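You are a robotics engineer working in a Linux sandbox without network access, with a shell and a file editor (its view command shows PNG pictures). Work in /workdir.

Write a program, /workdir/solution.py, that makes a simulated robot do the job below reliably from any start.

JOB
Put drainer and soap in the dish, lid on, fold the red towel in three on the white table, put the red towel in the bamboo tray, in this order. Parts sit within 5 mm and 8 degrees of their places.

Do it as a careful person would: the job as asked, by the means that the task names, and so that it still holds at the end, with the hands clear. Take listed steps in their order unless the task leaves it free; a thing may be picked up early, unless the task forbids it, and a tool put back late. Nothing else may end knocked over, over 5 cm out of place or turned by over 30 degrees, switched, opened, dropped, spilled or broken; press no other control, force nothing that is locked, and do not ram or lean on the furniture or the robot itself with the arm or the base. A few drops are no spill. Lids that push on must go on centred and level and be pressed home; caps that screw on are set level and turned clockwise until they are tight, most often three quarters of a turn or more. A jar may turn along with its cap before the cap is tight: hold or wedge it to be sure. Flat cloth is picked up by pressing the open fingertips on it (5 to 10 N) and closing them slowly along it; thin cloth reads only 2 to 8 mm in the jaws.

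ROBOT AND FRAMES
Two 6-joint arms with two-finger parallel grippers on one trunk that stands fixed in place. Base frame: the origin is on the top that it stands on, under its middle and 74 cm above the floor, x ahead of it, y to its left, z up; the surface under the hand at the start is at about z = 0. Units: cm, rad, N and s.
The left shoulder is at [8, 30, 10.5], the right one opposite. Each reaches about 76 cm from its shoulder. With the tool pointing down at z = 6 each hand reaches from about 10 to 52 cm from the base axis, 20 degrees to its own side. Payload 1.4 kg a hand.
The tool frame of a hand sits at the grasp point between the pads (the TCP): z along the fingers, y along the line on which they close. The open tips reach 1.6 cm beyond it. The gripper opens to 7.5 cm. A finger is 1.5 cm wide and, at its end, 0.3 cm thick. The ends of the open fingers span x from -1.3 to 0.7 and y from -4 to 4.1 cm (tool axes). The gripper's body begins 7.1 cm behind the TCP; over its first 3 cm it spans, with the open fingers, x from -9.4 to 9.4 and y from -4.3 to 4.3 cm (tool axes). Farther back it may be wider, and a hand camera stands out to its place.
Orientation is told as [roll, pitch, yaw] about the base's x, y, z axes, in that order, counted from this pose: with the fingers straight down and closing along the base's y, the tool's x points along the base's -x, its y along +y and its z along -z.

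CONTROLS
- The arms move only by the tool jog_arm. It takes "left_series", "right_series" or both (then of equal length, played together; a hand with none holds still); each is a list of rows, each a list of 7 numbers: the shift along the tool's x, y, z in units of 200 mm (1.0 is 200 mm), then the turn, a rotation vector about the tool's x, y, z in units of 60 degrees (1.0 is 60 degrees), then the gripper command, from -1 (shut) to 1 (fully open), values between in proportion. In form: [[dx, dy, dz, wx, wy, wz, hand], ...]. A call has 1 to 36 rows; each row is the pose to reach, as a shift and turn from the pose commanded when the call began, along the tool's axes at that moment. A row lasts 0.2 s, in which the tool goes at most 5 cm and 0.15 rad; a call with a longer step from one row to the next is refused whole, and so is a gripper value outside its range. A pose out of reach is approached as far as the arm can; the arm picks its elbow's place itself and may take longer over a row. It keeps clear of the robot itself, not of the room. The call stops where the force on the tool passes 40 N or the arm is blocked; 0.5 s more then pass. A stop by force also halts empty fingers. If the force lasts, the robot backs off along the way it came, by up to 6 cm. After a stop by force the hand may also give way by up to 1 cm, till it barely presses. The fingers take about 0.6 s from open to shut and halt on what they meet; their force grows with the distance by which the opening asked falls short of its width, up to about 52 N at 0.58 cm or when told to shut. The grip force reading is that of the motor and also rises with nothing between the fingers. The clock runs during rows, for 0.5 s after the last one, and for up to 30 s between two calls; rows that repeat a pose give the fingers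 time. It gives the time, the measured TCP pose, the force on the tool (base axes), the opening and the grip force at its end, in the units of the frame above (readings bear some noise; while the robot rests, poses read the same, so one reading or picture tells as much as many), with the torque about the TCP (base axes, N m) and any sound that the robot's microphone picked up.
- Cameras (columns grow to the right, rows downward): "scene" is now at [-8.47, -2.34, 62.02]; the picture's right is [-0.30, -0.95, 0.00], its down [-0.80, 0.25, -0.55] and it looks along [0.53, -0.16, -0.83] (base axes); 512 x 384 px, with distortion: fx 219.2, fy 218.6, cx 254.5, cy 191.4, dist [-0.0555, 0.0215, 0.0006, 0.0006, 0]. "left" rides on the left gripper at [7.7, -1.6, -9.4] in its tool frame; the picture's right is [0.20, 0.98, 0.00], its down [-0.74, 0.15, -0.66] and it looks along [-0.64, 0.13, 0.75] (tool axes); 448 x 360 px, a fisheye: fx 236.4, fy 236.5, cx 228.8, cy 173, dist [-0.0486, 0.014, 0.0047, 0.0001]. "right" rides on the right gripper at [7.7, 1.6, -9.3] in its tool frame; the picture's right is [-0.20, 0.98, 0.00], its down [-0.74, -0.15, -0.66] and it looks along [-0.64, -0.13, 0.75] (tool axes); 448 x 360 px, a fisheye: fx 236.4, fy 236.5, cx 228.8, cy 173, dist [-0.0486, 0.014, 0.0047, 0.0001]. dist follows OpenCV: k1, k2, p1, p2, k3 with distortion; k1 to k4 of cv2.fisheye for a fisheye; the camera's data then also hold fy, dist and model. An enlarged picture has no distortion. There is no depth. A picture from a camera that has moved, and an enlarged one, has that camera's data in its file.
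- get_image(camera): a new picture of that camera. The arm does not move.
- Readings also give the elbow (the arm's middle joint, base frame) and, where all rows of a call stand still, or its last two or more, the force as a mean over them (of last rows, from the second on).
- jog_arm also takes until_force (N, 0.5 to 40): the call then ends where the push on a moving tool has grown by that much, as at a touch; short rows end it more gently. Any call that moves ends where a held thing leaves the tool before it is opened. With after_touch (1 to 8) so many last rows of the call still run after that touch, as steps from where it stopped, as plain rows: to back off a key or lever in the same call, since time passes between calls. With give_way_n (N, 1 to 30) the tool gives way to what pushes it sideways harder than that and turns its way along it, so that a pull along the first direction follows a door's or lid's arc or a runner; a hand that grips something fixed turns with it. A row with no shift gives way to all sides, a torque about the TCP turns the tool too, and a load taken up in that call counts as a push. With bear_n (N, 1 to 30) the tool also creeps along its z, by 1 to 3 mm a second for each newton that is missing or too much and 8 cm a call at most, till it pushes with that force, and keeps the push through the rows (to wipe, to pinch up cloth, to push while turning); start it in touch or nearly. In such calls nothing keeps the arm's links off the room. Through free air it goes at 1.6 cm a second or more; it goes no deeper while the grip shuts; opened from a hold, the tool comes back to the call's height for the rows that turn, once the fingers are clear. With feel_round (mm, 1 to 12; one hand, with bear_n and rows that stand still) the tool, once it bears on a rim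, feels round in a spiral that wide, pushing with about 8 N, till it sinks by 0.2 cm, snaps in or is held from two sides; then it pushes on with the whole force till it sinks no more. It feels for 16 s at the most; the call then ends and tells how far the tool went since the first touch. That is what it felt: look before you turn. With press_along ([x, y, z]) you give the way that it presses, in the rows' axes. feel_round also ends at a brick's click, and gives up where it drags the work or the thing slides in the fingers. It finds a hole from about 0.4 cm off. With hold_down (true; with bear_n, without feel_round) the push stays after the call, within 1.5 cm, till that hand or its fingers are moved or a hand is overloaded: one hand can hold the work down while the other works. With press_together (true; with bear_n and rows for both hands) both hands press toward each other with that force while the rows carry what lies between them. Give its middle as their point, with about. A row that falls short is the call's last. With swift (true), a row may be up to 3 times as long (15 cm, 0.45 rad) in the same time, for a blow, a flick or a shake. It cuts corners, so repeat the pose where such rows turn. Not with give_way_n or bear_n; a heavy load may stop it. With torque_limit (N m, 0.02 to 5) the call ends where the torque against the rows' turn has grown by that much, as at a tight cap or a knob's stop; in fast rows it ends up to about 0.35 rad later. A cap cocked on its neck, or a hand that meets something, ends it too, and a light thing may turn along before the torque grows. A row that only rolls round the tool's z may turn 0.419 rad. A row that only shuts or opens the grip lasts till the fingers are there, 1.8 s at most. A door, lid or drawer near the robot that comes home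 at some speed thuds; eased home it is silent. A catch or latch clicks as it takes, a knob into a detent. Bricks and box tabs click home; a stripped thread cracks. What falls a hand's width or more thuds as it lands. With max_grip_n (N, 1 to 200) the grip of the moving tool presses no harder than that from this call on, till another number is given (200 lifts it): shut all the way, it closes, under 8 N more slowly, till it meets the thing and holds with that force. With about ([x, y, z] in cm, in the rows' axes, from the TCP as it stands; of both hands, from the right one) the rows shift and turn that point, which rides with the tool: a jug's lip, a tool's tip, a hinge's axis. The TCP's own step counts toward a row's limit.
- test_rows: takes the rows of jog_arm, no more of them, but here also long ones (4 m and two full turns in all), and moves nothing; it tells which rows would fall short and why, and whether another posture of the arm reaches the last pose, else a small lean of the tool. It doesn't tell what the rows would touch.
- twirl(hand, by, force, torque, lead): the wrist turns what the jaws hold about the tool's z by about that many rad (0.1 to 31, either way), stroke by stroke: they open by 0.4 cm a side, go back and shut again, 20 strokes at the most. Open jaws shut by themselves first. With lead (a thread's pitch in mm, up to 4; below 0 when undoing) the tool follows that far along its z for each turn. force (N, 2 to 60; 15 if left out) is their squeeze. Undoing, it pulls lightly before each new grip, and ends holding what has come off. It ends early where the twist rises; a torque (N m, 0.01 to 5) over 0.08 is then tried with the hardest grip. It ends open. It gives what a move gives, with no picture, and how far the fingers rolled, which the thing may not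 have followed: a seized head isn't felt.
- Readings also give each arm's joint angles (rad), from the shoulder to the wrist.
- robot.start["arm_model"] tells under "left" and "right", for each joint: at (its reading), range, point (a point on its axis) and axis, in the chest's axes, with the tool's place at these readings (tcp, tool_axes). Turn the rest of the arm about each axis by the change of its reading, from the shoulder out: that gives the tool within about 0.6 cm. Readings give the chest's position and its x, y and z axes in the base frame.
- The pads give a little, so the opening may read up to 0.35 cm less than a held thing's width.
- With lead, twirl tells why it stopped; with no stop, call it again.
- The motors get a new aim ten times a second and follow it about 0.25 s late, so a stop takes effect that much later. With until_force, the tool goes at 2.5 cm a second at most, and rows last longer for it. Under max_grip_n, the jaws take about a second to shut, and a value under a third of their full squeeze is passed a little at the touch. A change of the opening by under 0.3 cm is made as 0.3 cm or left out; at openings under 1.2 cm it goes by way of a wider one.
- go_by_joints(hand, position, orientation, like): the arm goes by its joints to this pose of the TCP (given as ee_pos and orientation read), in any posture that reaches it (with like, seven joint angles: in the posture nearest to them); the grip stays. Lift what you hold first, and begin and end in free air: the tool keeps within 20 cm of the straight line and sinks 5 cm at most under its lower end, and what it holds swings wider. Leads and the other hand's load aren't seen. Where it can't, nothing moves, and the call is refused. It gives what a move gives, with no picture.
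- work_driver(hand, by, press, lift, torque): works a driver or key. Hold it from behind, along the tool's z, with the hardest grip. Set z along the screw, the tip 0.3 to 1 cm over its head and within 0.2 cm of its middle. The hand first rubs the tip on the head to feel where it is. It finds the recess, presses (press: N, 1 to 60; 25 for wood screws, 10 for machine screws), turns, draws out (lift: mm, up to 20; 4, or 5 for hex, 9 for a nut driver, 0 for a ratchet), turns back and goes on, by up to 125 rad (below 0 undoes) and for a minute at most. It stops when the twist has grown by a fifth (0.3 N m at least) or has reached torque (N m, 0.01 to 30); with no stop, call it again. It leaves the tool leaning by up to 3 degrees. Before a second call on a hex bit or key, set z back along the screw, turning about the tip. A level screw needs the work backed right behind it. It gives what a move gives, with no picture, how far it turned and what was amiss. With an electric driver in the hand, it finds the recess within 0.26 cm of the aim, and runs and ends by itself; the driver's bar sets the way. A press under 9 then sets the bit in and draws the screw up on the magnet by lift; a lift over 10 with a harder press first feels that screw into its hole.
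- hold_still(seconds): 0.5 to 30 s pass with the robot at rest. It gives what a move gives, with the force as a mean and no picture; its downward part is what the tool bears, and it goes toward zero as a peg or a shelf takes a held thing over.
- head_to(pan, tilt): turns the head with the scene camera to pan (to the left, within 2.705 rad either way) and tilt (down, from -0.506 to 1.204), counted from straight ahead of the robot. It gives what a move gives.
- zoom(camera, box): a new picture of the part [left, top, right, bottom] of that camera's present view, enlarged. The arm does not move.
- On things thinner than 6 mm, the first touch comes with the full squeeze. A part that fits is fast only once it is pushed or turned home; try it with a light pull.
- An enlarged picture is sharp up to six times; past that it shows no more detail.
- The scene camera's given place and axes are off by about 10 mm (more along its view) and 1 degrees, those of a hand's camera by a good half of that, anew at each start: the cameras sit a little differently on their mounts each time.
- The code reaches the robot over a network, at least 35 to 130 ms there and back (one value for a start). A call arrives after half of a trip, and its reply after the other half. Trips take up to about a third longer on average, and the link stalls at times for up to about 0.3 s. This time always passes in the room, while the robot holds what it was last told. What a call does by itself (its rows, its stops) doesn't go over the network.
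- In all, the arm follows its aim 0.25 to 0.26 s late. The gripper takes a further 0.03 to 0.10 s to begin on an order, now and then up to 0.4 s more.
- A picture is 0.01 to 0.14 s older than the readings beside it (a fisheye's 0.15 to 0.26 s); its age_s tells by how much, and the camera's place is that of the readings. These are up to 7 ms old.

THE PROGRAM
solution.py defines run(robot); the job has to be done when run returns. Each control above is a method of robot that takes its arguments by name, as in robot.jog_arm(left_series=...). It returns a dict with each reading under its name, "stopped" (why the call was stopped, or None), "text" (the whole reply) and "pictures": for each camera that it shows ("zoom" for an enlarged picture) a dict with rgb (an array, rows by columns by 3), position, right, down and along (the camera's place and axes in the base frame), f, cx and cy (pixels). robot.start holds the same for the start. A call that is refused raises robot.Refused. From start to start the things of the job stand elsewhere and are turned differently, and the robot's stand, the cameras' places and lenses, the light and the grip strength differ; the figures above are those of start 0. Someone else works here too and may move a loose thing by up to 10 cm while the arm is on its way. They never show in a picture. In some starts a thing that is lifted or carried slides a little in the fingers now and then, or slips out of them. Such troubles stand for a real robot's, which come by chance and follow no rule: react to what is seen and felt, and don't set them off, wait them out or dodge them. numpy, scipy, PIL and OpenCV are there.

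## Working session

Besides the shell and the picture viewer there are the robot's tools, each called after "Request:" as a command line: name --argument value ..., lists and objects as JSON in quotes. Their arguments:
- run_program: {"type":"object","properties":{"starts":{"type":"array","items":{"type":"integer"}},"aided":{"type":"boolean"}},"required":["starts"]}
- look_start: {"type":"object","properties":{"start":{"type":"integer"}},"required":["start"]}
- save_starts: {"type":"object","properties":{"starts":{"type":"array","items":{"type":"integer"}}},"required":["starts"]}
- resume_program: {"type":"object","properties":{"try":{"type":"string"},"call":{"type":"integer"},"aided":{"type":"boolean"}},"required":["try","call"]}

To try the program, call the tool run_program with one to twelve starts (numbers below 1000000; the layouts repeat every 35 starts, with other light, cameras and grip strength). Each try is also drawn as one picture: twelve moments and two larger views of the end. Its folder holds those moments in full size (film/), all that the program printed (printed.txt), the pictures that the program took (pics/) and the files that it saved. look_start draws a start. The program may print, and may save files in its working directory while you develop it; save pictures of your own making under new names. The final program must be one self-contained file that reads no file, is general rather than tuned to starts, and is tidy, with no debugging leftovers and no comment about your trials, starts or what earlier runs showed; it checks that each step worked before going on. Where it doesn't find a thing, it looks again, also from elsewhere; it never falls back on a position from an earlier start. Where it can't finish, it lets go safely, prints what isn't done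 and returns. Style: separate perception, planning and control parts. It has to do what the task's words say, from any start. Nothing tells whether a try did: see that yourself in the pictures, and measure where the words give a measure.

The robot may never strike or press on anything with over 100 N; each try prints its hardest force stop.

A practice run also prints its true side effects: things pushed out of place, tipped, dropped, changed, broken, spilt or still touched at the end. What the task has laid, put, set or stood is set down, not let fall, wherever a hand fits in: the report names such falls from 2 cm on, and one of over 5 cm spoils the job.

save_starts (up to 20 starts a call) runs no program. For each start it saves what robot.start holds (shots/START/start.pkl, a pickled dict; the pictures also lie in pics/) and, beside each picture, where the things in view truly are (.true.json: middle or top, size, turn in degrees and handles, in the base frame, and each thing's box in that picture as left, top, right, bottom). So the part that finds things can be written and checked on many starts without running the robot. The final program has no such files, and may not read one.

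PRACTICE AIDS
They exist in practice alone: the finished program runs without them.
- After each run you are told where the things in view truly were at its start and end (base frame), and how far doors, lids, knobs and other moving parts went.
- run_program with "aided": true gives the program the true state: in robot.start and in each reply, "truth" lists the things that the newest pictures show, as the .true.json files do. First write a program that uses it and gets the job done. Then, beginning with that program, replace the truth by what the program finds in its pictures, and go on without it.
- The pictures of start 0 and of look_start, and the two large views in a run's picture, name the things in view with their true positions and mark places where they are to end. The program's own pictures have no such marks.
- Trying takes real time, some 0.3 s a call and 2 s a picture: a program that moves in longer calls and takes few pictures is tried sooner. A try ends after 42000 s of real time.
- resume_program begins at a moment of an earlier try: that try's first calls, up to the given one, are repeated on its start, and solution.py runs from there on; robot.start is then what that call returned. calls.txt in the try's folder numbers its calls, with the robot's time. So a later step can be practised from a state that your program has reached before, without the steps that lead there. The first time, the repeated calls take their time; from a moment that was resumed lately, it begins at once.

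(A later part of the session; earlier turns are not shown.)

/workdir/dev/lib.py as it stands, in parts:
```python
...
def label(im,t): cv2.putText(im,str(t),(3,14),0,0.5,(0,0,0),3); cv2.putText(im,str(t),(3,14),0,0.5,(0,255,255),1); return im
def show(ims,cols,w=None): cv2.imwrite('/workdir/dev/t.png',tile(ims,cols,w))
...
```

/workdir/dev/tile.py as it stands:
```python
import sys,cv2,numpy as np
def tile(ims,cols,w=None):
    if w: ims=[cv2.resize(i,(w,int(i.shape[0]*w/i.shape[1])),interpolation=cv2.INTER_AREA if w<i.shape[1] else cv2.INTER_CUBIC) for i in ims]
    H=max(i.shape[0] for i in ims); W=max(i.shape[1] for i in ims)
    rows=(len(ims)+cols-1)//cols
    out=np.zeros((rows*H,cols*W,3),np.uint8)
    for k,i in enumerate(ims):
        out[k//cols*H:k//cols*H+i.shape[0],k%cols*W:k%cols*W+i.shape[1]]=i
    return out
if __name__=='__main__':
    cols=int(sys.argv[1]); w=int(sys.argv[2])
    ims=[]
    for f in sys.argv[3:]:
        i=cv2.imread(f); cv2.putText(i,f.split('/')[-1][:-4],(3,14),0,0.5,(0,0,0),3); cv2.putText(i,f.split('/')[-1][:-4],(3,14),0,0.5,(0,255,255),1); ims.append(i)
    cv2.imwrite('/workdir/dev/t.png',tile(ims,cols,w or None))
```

```bash
cd /workdir/dev; cat > t120.py <<'E'
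# clean runs: last hand picture of each round of the dish work: t120.py RUNPREFIX
from lib import *
ims=[]
for d in sorted(glob.glob(f'/workdir/runs/{sys.argv[1]}_*')):
    F=sorted(glob.glob(d+'/pics/*.png'))[3:]; kind=[f.split('_')[-1][:-4] for f in F]
    s=''.join(k[0] for k in kind)
    import re
    rounds=[m for m in re.finditer('[lr]+',s)]
    row=[];long=0
    for m in rounds:
        if s[m.start()-2:m.start()]=='sz' and s[m.start()-8:m.start()]=='szzszzsz' and long>=3: break
        if m.end()-m.start()>=6: long+=1
        f=F[m.end()-1]
        row.append(label(cv2.resize(cv2.imread(f),(280,225)),d[-3:]+' '+os.path.basename(f)[:3]+' n%d'%(m.end()-m.start())))
        if len(row)==6: break
    ims+=row+[np.zeros_like(row[0])]*(6-len(row))
a=int(sys.argv[2]); show(ims[a*6:(a+6)*6],6)
E
python3 t120.py 078 0; cp t.png ta.png; python3 t120.py 078 6; cp t.png tb.png
```

```text
(no output)
```

View /workdir/dev/ta.png

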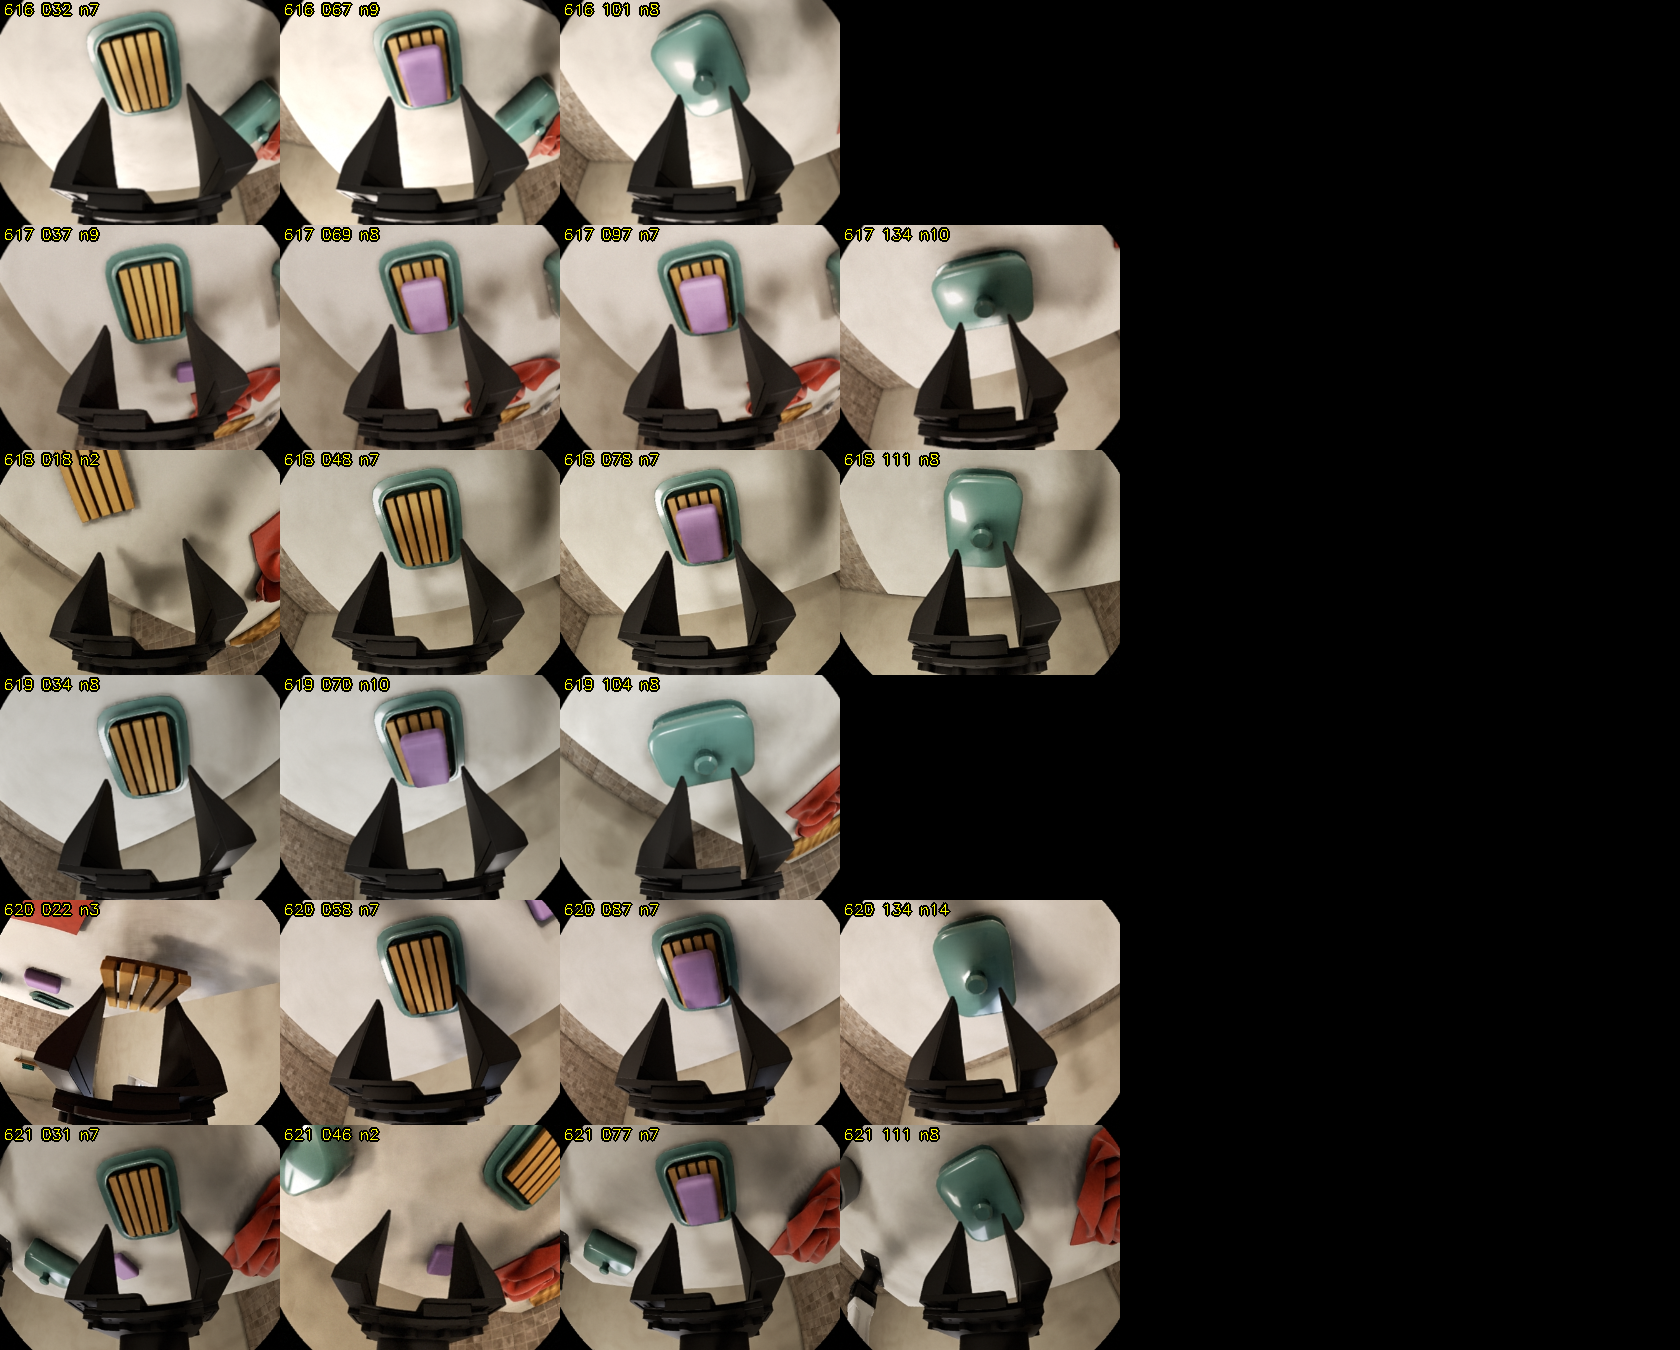

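View /workdir/dev/tb.png

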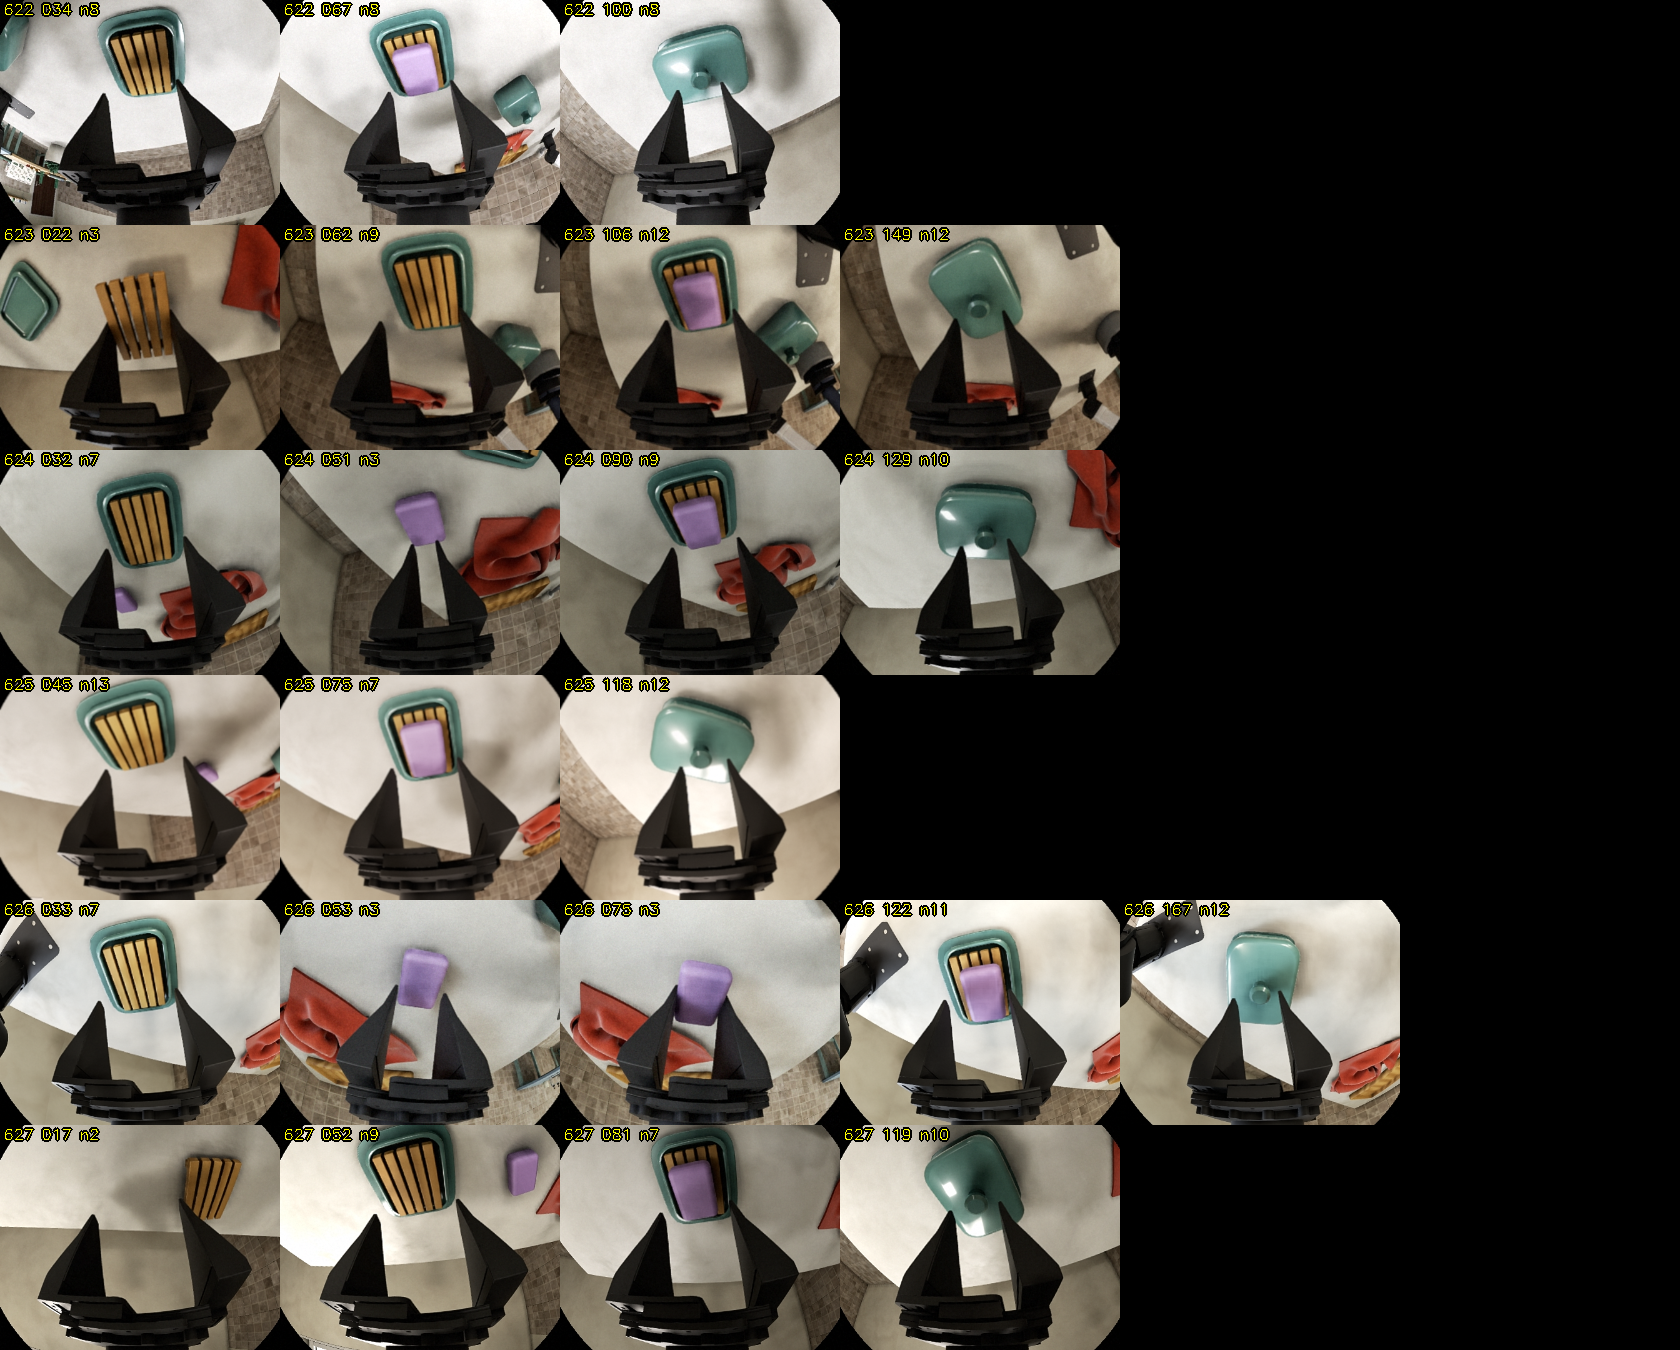

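```bash
cd /workdir/dev; cat > t121.py <<'E'
import glob,os,sys
last={616:67,617:97,618:78,619:70,620:87,621:77,622:67,623:106,624:90,625:75,626:122,627:81}
for s,p in last.items():
    d=f'/workdir/runs/078_start{s}'
    F=[int(os.path.basename(f)[:3]) for f in sorted(glob.glob(d+'/pics/*.png'))[3:]]
    C=[l.split() for l in open(d+'/calls.txt')]
    pc=[int(c[0]) for c in C if c[3] in('get_image','zoom')]
    print(s,len(F),len(pc),'scene call after soap',pc[F.index(p)+1])
E
python3 t121.py; for s in 620 623; do echo $s; sed -n 19,34p ../runs/078_start$s/calls.txt | tr '\n' ';'; echo; done; echo 626; sed -n 48,86p ../runs/078_start626/calls.txt | tr '\n' ';'
printf 'def run(robot):\n    robot.get_image(camera="scene")\n' > /workdir/solution.py
```

```text
616 110 110 scene call after soap 63
617 120 120 scene call after soap 89
618 114 114 scene call after soap 74
619 111 111 scene call after soap 66
620 119 119 scene call after soap 80
621 288 288 scene call after soap 73
622 179 179 scene call after soap 62
623 127 127 scene call after soap 98
624 123 123 scene call after soap 84
625 111 111 scene call after soap 70
626 139 139 scene call after soap 111
627 117 117 scene call after soap 77
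620
19 17.6 s jog_arm;20 17.7 s get_image;21 21.5 s jog_arm;22 22.9 s jog_arm;23 23.9 s jog_arm;24 25.3 s jog_arm;25 28.8 s jog_arm;26 28.8 s get_image;27 29.0 s zoom;28 29.2 s zoom;29 29.4 s get_image;30 29.6 s zoom;31 29.8 s zoom;32 30.0 s zoom;33 30.3 s get_image;34 30.4 s zoom;
623
19 15.7 s jog_arm;20 16.9 s jog_arm;21 16.9 s get_image;22 20.2 s jog_arm;23 21.2 s jog_arm;24 22.4 s jog_arm;25 25.2 s jog_arm;26 25.3 s get_image;27 25.5 s zoom;28 25.7 s zoom;29 26.6 s jog_arm;30 26.7 s get_image;31 26.9 s zoom;32 27.0 s zoom;33 27.2 s zoom;34 27.5 s zoom;
626
48 41.6 s get_image;49 43.1 s jog_arm;50 44.3 s jog_arm;51 47.4 s jog_arm;52 47.5 s get_image;53 47.7 s zoom;54 48.0 s zoom;55 48.3 s get_image;56 48.4 s zoom;57 48.7 s zoom;58 49.0 s zoom;59 49.3 s get_image;60 49.5 s zoom;61 52.7 s jog_arm;62 52.8 s get_image;63 54.0 s jog_arm;64 54.1 s get_image;65 55.0 s jog_arm;66 57.3 s jog_arm;67 58.5 s jog_arm;68 58.7 s get_image;69 61.3 s jog_arm;70 62.4 s jog_arm;71 63.6 s jog_arm;72 66.5 s jog_arm;73 66.6 s get_image;74 66.8 s zoom;75 67.0 s zoom;76 68.0 s jog_arm;77 68.2 s get_image;78 68.3 s zoom;79 68.6 s zoom;80 68.8 s zoom;81 69.1 s zoom;82 70.2 s jog_arm;83 70.3 s get_image;84 70.5 s zoom;85 74.1 s jog_arm;86 74.2 s get_image;
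```

Request:
resume_program --try "078_start616" --call 63

```text
start 616: the program ran to its end; ended at 55 s after 1 calls; force stops 0; side effects: none; picture: runs/079_start616/film.png
truly, at the start (base frame, cm): teal soap dish middle [19.3, -46.3, 0.7], turned 12.0 degrees; slatted soap drainer middle [49.5, -34.2, 0.7], turned 48.0 degrees; purple soap bar middle [45.0, -21.5, 1.0], turned 3.0 degrees; teal china lid middle [25.6, -28.6, 3.2], turned 146.0 degrees; red towel middle [37.4, -4.5, 2.0], its own corners [[43.8, 8.5, 0.8], [31.1, -1.1, 0.3], [27.8, -8.1, 3.0], [49.1, -10.4, 0.3]], 27% lying open; white table top [26.8, -3.4, 0.0], turned 90.0 degrees; bamboo tray inside top [39.8, 30.3, 0.6], turned 105.0 degrees; bamboo tray middle [39.8, 30.3, 1.4], turned 105.0 degrees
truly, at the end (base frame, cm): teal soap dish middle [19.4, -46.7, 0.7], turned 12.0 degrees; slatted soap drainer middle [19.3, -46.6, 1.3], turned 12.0 degrees; purple soap bar middle [19.4, -46.5, 2.9], turned 12.0 degrees; teal china lid middle [25.6, -28.6, 3.2], turned 146.0 degrees; red towel middle [37.4, -4.5, 2.0], its own corners [[43.8, 8.5, 0.8], [31.1, -1.1, 0.3], [27.8, -8.1, 3.0], [49.1, -10.4, 0.3]], 27% lying open; white table top [26.8, -3.4, 0.0], turned 90.0 degrees; bamboo tray inside top [39.8, 30.3, 0.6], turned 105.0 degrees; bamboo tray middle [39.8, 30.3, 1.4], turned 105.0 degrees
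```

Request:
resume_program --try "078_start617" --call 89

```text
start 617: the program ran to its end; ended at 81 s after 1 calls; force stops 0; side effects: none; picture: runs/080_start617/film.png
truly, at the start (base frame, cm): teal soap dish middle [40.7, -32.2, 0.7], turned 68.0 degrees; slatted soap drainer middle [54.8, -23.7, 0.7], turned -55.0 degrees; purple soap bar middle [40.3, -18.0, 1.0], turned 157.0 degrees; teal china lid middle [19.0, -24.3, 3.2], turned 99.0 degrees; red towel middle [36.9, 2.7, 1.9], its own corners [[49.1, 10.4, 0.3], [33.4, 8.9, 0.4], [17.2, -0.2, 3.1], [43.8, -9.5, 0.3]], 32% lying open; white table top [31.4, 6.0, 0.0], turned 81.0 degrees; bamboo tray inside top [47.0, 38.8, 0.6], turned 67.0 degrees; bamboo tray middle [47.0, 38.8, 1.4], turned 67.0 degrees
truly, at the end (base frame, cm): teal soap dish middle [40.2, -32.0, 0.7], turned 68.0 degrees; slatted soap drainer middle [40.2, -32.0, 1.3], turned -112.0 degrees; purple soap bar middle [40.1, -31.9, 2.9], turned -112.0 degrees; teal china lid middle [19.0, -24.3, 3.2], turned 99.0 degrees; red towel middle [36.9, 2.7, 1.9], its own corners [[49.1, 10.4, 0.3], [33.4, 8.9, 0.4], [17.2, -0.2, 3.1], [43.8, -9.5, 0.3]], 32% lying open; white table top [31.4, 6.0, 0.0], turned 81.0 degrees; bamboo tray inside top [47.0, 38.8, 0.6], turned 67.0 degrees
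```

Request:
resume_program --try "078_start618" --call 74

```text
start 618: the program ran to its end; ended at 56 s after 1 calls; force stops 0; side effects: none; picture: runs/081_start618/film.png
truly, at the start (base frame, cm): teal soap dish middle [36.0, -46.4, 0.7], turned -13.0 degrees; slatted soap drainer middle [46.2, -26.5, 0.7], turned 51.0 degrees; purple soap bar middle [25.2, -23.8, 1.0], turned 13.0 degrees; teal china lid middle [18.4, -41.6, 3.2], turned 88.0 degrees; red towel middle [29.5, -4.9, 2.0], its own corners [[42.0, 2.5, 0.9], [26.1, 1.1, 0.3], [10.3, -6.3, 2.5], [37.0, -16.3, 0.3]], 29% lying open; white table top [23.5, -1.0, 0.0], turned 84.0 degrees; bamboo tray inside top [39.5, 37.2, 0.6], turned 102.0 degrees; bamboo tray middle [39.5, 37.2, 1.4], turned 102.0 degrees; succulent middle [-10.9, -58.7, 5.3], turned 84.0 degrees
truly, at the end (base frame, cm): teal soap dish middle [36.0, -46.4, 0.7], turned -13.0 degrees; slatted soap drainer middle [36.1, -46.4, 1.3], turned -13.0 degrees; purple soap bar middle [36.2, -46.4, 2.9], turned -14.0 degrees; teal china lid middle [18.4, -41.6, 3.2], turned 88.0 degrees; red towel middle [29.5, -4.9, 2.0], its own corners [[42.0, 2.5, 0.9], [26.1, 1.1, 0.3], [10.3, -6.3, 2.5], [37.0, -16.3, 0.3]], 29% lying open; white table top [23.5, -1.0, 0.0], turned 84.0 degrees; bamboo tray inside top [39.5, 37.2, 0.6], turned 102.0 degrees; bamboo tray middle [39.5, 37.2, 1.4], turned 102.0 degrees
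```

Request:
resume_program --try "078_start619" --call 66

```text
start 619: the program ran to its end; ended at 62 s after 1 calls; force stops 0; side effects: none; picture: runs/082_start619/film.png
truly, at the start (base frame, cm): teal soap dish middle [39.0, -50.8, 0.7], turned -43.0 degrees; slatted soap drainer middle [19.6, -24.3, 0.7], turned 81.0 degrees; purple soap bar middle [51.4, -26.9, 1.0], turned 135.0 degrees; teal china lid middle [12.3, -48.5, 3.2], turned 62.0 degrees; red towel middle [34.0, -12.0, 1.9], its own corners [[45.4, -3.4, 0.3], [30.3, -5.8, 0.3], [14.8, -16.6, 3.2], [42.4, -23.3, 0.3]], 32% lying open; white table top [26.1, -8.2, 0.0], turned 77.0 degrees; bamboo tray inside top [44.7, 19.2, 0.6], turned 67.0 degrees; bamboo tray middle [44.7, 19.2, 1.4], turned 67.0 degrees; lint roller middle [9.1, 53.0, 2.6], turned 81.0 degrees
truly, at the end (base frame, cm): teal soap dish middle [39.0, -50.8, 0.7], turned -43.0 degrees; slatted soap drainer middle [38.7, -50.8, 1.3], turned -43.0 degrees; purple soap bar middle [39.2, -50.7, 2.9], turned 137.0 degrees; teal china lid middle [12.3, -48.5, 3.2], turned 62.0 degrees; red towel middle [34.0, -12.0, 1.9], its own corners [[45.4, -3.4, 0.3], [30.3, -5.8, 0.3], [14.3, -17.2, 0.5], [42.4, -23.3, 0.3]], 32% lying open; white table top [26.1, -8.2, 0.0], turned 77.0 degrees; bamboo tray inside top [44.7, 19.2, 0.6], turned 67.0 degrees
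```

Request:
resume_program --try "078_start620" --call 80

```text
start 620: the program ran to its end; ended at 75 s after 1 calls; force stops 0; side effects: none; picture: runs/083_start620/film.png
truly, at the start (base frame, cm): teal soap dish middle [40.1, -33.0, 0.7], turned -32.0 degrees; slatted soap drainer middle [50.9, -3.3, 0.7], turned -68.0 degrees; purple soap bar middle [40.4, -15.5, 1.0], turned -3.0 degrees; teal china lid middle [23.5, -23.4, 3.2], turned -118.0 degrees; red towel middle [36.5, 8.3, 1.9], its own corners [[47.4, 16.9, 0.3], [32.1, 13.7, 0.3], [26.8, 10.2, 3.6], [44.5, -2.5, 0.3]], 28% lying open; white table top [26.9, 9.5, 0.0], turned 84.0 degrees; bamboo tray inside top [39.4, 36.4, 0.6], turned 84.0 degrees; bamboo tray middle [39.4, 36.4, 1.4], turned 84.0 degrees
truly, at the end (base frame, cm): teal soap dish middle [40.5, -32.5, 0.7], turned -31.0 degrees; slatted soap drainer middle [40.5, -32.7, 1.3], turned 149.0 degrees; purple soap bar middle [40.8, -32.6, 2.9], turned -31.0 degrees; teal china lid middle [23.5, -23.4, 3.2], turned -118.0 degrees; red towel middle [36.5, 8.3, 1.9], its own corners [[47.4, 16.9, 0.3], [32.1, 13.7, 0.3], [26.8, 10.2, 3.6], [44.5, -2.5, 0.3]], 28% lying open; white table top [26.9, 9.5, 0.0], turned 84.0 degrees; bamboo tray inside top [39.4, 36.4, 0.6], turned 84.0 degrees
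```

Request:
resume_program --try "078_start621" --call 73

```text
start 621: the program ran to its end; ended at 59 s after 1 calls; force stops 0; side effects: none; picture: runs/084_start621/film.png
truly, at the start (base frame, cm): teal soap dish middle [26.8, 7.2, 0.7], turned 145.0 degrees; slatted soap drainer middle [42.6, -14.2, 0.7], turned -50.0 degrees; purple soap bar middle [32.8, -5.0, 1.0], turned -18.0 degrees; teal china lid middle [21.4, -15.1, 3.2], turned 0.0 degrees; red towel middle [49.5, 18.4, 2.1], its own corners [[63.7, 17.4, 0.6], [49.8, 25.3, 0.3], [42.3, 27.7, 3.6], [48.5, 5.8, 0.3]], 25% lying open; white table top [41.7, 24.4, 0.0], turned 47.0 degrees; bamboo tray inside top [70.5, 52.0, 0.6], turned 40.0 degrees; bamboo tray middle [70.5, 52.0, 1.4], turned 40.0 degrees
truly, at the end (base frame, cm): teal soap dish middle [26.8, 7.2, 0.7], turned 145.0 degrees; slatted soap drainer middle [26.8, 7.2, 1.3], turned -35.0 degrees; purple soap bar middle [26.8, 7.2, 2.9], turned -35.0 degrees; teal china lid middle [21.4, -15.1, 3.2], turned 0.0 degrees; red towel middle [49.5, 18.4, 2.1], its own corners [[63.7, 17.4, 0.6], [49.8, 25.3, 0.3], [42.3, 27.7, 3.6], [48.5, 5.8, 0.3]], 25% lying open; white table top [41.7, 24.4, 0.0], turned 47.0 degrees; bamboo tray inside top [70.5, 52.0, 0.6], turned 40.0 degrees
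```

Request:
resume_program --try "078_start622" --call 62

```text
start 622: the program ran to its end; ended at 54 s after 1 calls; force stops 0; side effects: none; picture: runs/085_start622/film.png
truly, at the start (base frame, cm): teal soap dish middle [37.1, -43.3, 0.7], turned 68.0 degrees; slatted soap drainer middle [53.7, -29.5, 0.7], turned -57.0 degrees; purple soap bar middle [50.9, -17.5, 1.0], turned 160.0 degrees; teal china lid middle [25.6, -24.8, 3.2], turned -76.0 degrees; red towel middle [37.8, 2.7, 2.0], its own corners [[46.5, 9.6, 3.8], [36.9, 10.8, 0.3], [18.3, 3.7, 0.3], [38.0, -9.8, 0.3]], 29% lying open; white table top [27.3, 1.2, 0.0], turned 83.0 degrees; bamboo tray inside top [41.6, 25.1, 0.6], turned 67.0 degrees; bamboo tray middle [41.6, 25.1, 1.4], turned 67.0 degrees
truly, at the end (base frame, cm): teal soap dish middle [37.3, -43.3, 0.7], turned 68.0 degrees; slatted soap drainer middle [37.3, -43.2, 1.3], turned -111.0 degrees; purple soap bar middle [37.3, -43.4, 2.9], turned -112.0 degrees; teal china lid middle [25.6, -24.8, 3.2], turned -76.0 degrees; red towel middle [37.8, 2.7, 2.0], its own corners [[46.5, 9.6, 3.8], [36.9, 10.8, 0.3], [18.3, 3.7, 0.3], [38.0, -9.8, 0.3]], 29% lying open; white table top [27.3, 1.2, 0.0], turned 83.0 degrees; bamboo tray inside top [41.6, 25.1, 0.6], turned 67.0 degrees; bamboo tray middle [41.6, 25.1, 1.4], turned 67.0 degrees
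```

Request:
resume_program --try "078_start623" --call 98

```text
start 623: the program ran to its end; ended at 85 s after 1 calls; force stops 0; side effects: none; picture: runs/086_start623/film.png
truly, at the start (base frame, cm): teal soap dish middle [23.2, -22.3, 0.7], turned 86.0 degrees; slatted soap drainer middle [33.8, -9.9, 0.7], turned 153.0 degrees; purple soap bar middle [15.5, 3.0, 1.0], turned -143.0 degrees; teal china lid middle [12.3, -8.9, 3.2], turned 68.0 degrees; red towel middle [38.9, 11.1, 2.0], its own corners [[53.1, 12.9, 1.2], [38.3, 18.2, 0.3], [30.9, 18.2, 3.1], [39.3, -2.3, 0.3]], 27% lying open; white table top [26.3, 22.7, 0.0], turned 58.0 degrees; bamboo tray inside top [47.0, 55.8, 0.6], turned 71.0 degrees; bamboo tray middle [47.0, 55.8, 1.4], turned 71.0 degrees
truly, at the end (base frame, cm): teal soap dish middle [22.7, -22.3, 0.7], turned 87.0 degrees; slatted soap drainer middle [22.8, -22.3, 1.3], turned -93.0 degrees; purple soap bar middle [22.6, -22.4, 2.9], turned -93.0 degrees; teal china lid middle [11.4, -11.8, 3.2], turned 43.0 degrees; red towel middle [38.9, 11.1, 2.0], its own corners [[53.1, 12.9, 1.2], [38.3, 18.2, 0.3], [30.9, 18.2, 3.1], [39.3, -2.3, 0.3]], 27% lying open; white table top [26.3, 22.7, 0.0], turned 58.0 degrees; bamboo tray inside top [47.0, 55.8, 0.6], turned 71.0 degrees
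```

Request:
resume_program --try "078_start624" --call 84

```text
start 624: the program ran to its end; ended at 70 s after 1 calls; force stops 0; side effects: none; picture: runs/087_start624/film.png
truly, at the start (base frame, cm): teal soap dish middle [38.8, -20.3, 0.7], turned 63.0 degrees; slatted soap drainer middle [46.5, -34.6, 0.7], turned -176.0 degrees; purple soap bar middle [50.8, -11.5, 1.0], turned 75.0 degrees; teal china lid middle [29.4, -39.2, 3.2], turned -87.0 degrees; red towel middle [39.7, 3.2, 2.0], its own corners [[52.5, 9.5, 0.9], [36.9, 9.7, 0.3], [29.9, 6.4, 3.1], [44.7, -8.2, 0.3]], 27% lying open; white table top [27.1, 3.9, 0.0], turned 80.0 degrees; bamboo tray inside top [40.3, 41.5, 0.6], turned 90.0 degrees; bamboo tray middle [40.3, 41.5, 1.4], turned 90.0 degrees
truly, at the end (base frame, cm): teal soap dish middle [38.8, -20.3, 0.7], turned 63.0 degrees; slatted soap drainer middle [38.7, -20.4, 1.3], turned -117.0 degrees; purple soap bar middle [38.8, -20.4, 2.9], turned 63.0 degrees; teal china lid middle [29.4, -39.2, 3.2], turned -87.0 degrees; red towel middle [39.7, 3.2, 2.0], its own corners [[52.5, 9.5, 0.9], [36.9, 9.7, 0.3], [29.9, 6.4, 3.1], [44.7, -8.2, 0.3]], 27% lying open; white table top [27.1, 3.9, 0.0], turned 80.0 degrees; bamboo tray inside top [40.3, 41.5, 0.6], turned 90.0 degrees
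```

Request:
resume_program --try "078_start625" --call 70

```text
start 625: the program ran to its end; ended at 57 s after 1 calls; force stops 0; side effects: none; picture: runs/088_start625/film.png
truly, at the start (base frame, cm): teal soap dish middle [33.6, -38.5, 0.7], turned 44.0 degrees; slatted soap drainer middle [53.8, -10.3, 0.7], turned -162.0 degrees; purple soap bar middle [36.0, -23.5, 1.0], turned -100.0 degrees; teal china lid middle [17.7, -7.0, 3.2], turned -51.0 degrees; red towel middle [33.1, 7.8, 2.0], its own corners [[44.3, 17.0, 0.4], [28.8, 13.4, 0.3], [13.8, 2.6, 2.3], [41.9, -1.9, 0.3]], 29% lying open; white table top [27.6, 9.5, 0.0], turned 84.0 degrees; bamboo tray inside top [37.6, 50.0, 0.6], turned 82.0 degrees; bamboo tray middle [37.6, 50.0, 1.4], turned 82.0 degrees
truly, at the end (base frame, cm): teal soap dish middle [34.0, -39.0, 0.7], turned 45.0 degrees; slatted soap drainer middle [33.8, -38.9, 1.3], turned -136.0 degrees; purple soap bar middle [33.8, -39.0, 2.9], turned -137.0 degrees; teal china lid middle [17.7, -7.0, 3.2], turned -51.0 degrees; red towel middle [33.1, 7.8, 2.0], its own corners [[44.3, 17.0, 0.4], [28.8, 13.4, 0.3], [13.8, 2.6, 2.3], [41.9, -1.9, 0.3]], 29% lying open; white table top [27.6, 9.5, 0.0], turned 84.0 degrees; bamboo tray inside top [37.6, 50.0, 0.6], turned 82.0 degrees
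```

Request:
resume_program --try "078_start626" --call 111

```text
start 626: the program ran to its end; ended at 98 s after 1 calls; force stops 0; side effects: none; picture: runs/089_start626/film.png
truly, at the start (base frame, cm): teal soap dish middle [16.5, -13.5, 0.7], turned -15.0 degrees; slatted soap drainer middle [36.0, 2.1, 0.7], turned 9.0 degrees; purple soap bar middle [29.8, 14.1, 1.0], turned 44.0 degrees; teal china lid middle [8.8, 12.9, 3.2], turned -20.0 degrees; red towel middle [50.6, 12.9, 2.0], its own corners [[61.6, 3.2, 1.1], [55.4, 18.3, 0.3], [41.9, 31.0, 0.9], [42.4, 2.5, 0.3]], 30% lying open; white table top [45.2, 27.8, 0.0], turned 34.0 degrees; bamboo tray inside top [70.4, 37.1, 0.6], turned 54.0 degrees; bamboo tray middle [70.4, 37.1, 1.4], turned 54.0 degrees
truly, at the end (base frame, cm): teal soap dish middle [16.5, -13.5, 0.7], turned -15.0 degrees; slatted soap drainer middle [16.4, -13.6, 1.3], turned -15.0 degrees; purple soap bar middle [16.7, -13.3, 2.9], turned -16.0 degrees; teal china lid middle [8.8, 12.9, 3.2], turned -20.0 degrees; red towel middle [50.6, 12.9, 2.0], its own corners [[61.6, 3.2, 1.1], [55.4, 18.3, 0.3], [41.9, 31.0, 0.9], [42.4, 2.5, 0.3]], 30% lying open; white table top [45.2, 27.8, 0.0], turned 34.0 degrees; bamboo tray inside top [70.4, 37.1, 0.6], turned 54.0 degrees
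```

Request:
resume_program --try "078_start627" --call 77

```text
start 627: the program ran to its end; ended at 59 s after 1 calls; force stops 0; side effects: none; picture: runs/090_start627/film.png
truly, at the start (base frame, cm): teal soap dish middle [35.9, -27.7, 0.7], turned 5.0 degrees; slatted soap drainer middle [54.3, -23.5, 0.7], turned -164.0 degrees; purple soap bar middle [35.5, -14.2, 1.0], turned 21.0 degrees; teal china lid middle [21.1, -15.3, 3.2], turned 82.0 degrees; red towel middle [36.9, 5.1, 2.0], its own corners [[48.7, 13.6, 0.8], [32.7, 10.6, 0.3], [26.0, 6.1, 3.2], [45.4, -5.1, 0.3]], 28% lying open; white table top [28.6, 7.4, 0.0], turned 85.0 degrees; bamboo tray inside top [37.4, 39.3, 0.6], turned 86.0 degrees; bamboo tray middle [37.4, 39.3, 1.4], turned 86.0 degrees
truly, at the end (base frame, cm): teal soap dish middle [35.9, -27.7, 0.7], turned 5.0 degrees; slatted soap drainer middle [35.8, -27.7, 1.3], turned -175.0 degrees; purple soap bar middle [35.9, -27.9, 2.9], turned 7.0 degrees; teal china lid middle [21.1, -15.3, 3.2], turned 82.0 degrees; red towel middle [36.9, 5.1, 2.0], its own corners [[48.7, 13.6, 0.8], [32.7, 10.6, 0.3], [26.0, 6.1, 3.2], [45.4, -5.1, 0.3]], 28% lying open; white table top [28.6, 7.4, 0.0], turned 85.0 degrees; bamboo tray inside top [37.4, 39.3, 0.6], turned 86.0 degrees; bamboo tray middle [37.4, 39.3, 1.4], turned 86.0 degrees
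```

```bash
cd /workdir; cp dev/final_078.py solution.py; cmp solution.py runs/078_start616/solution.py && echo restored
```

```text
restored
```

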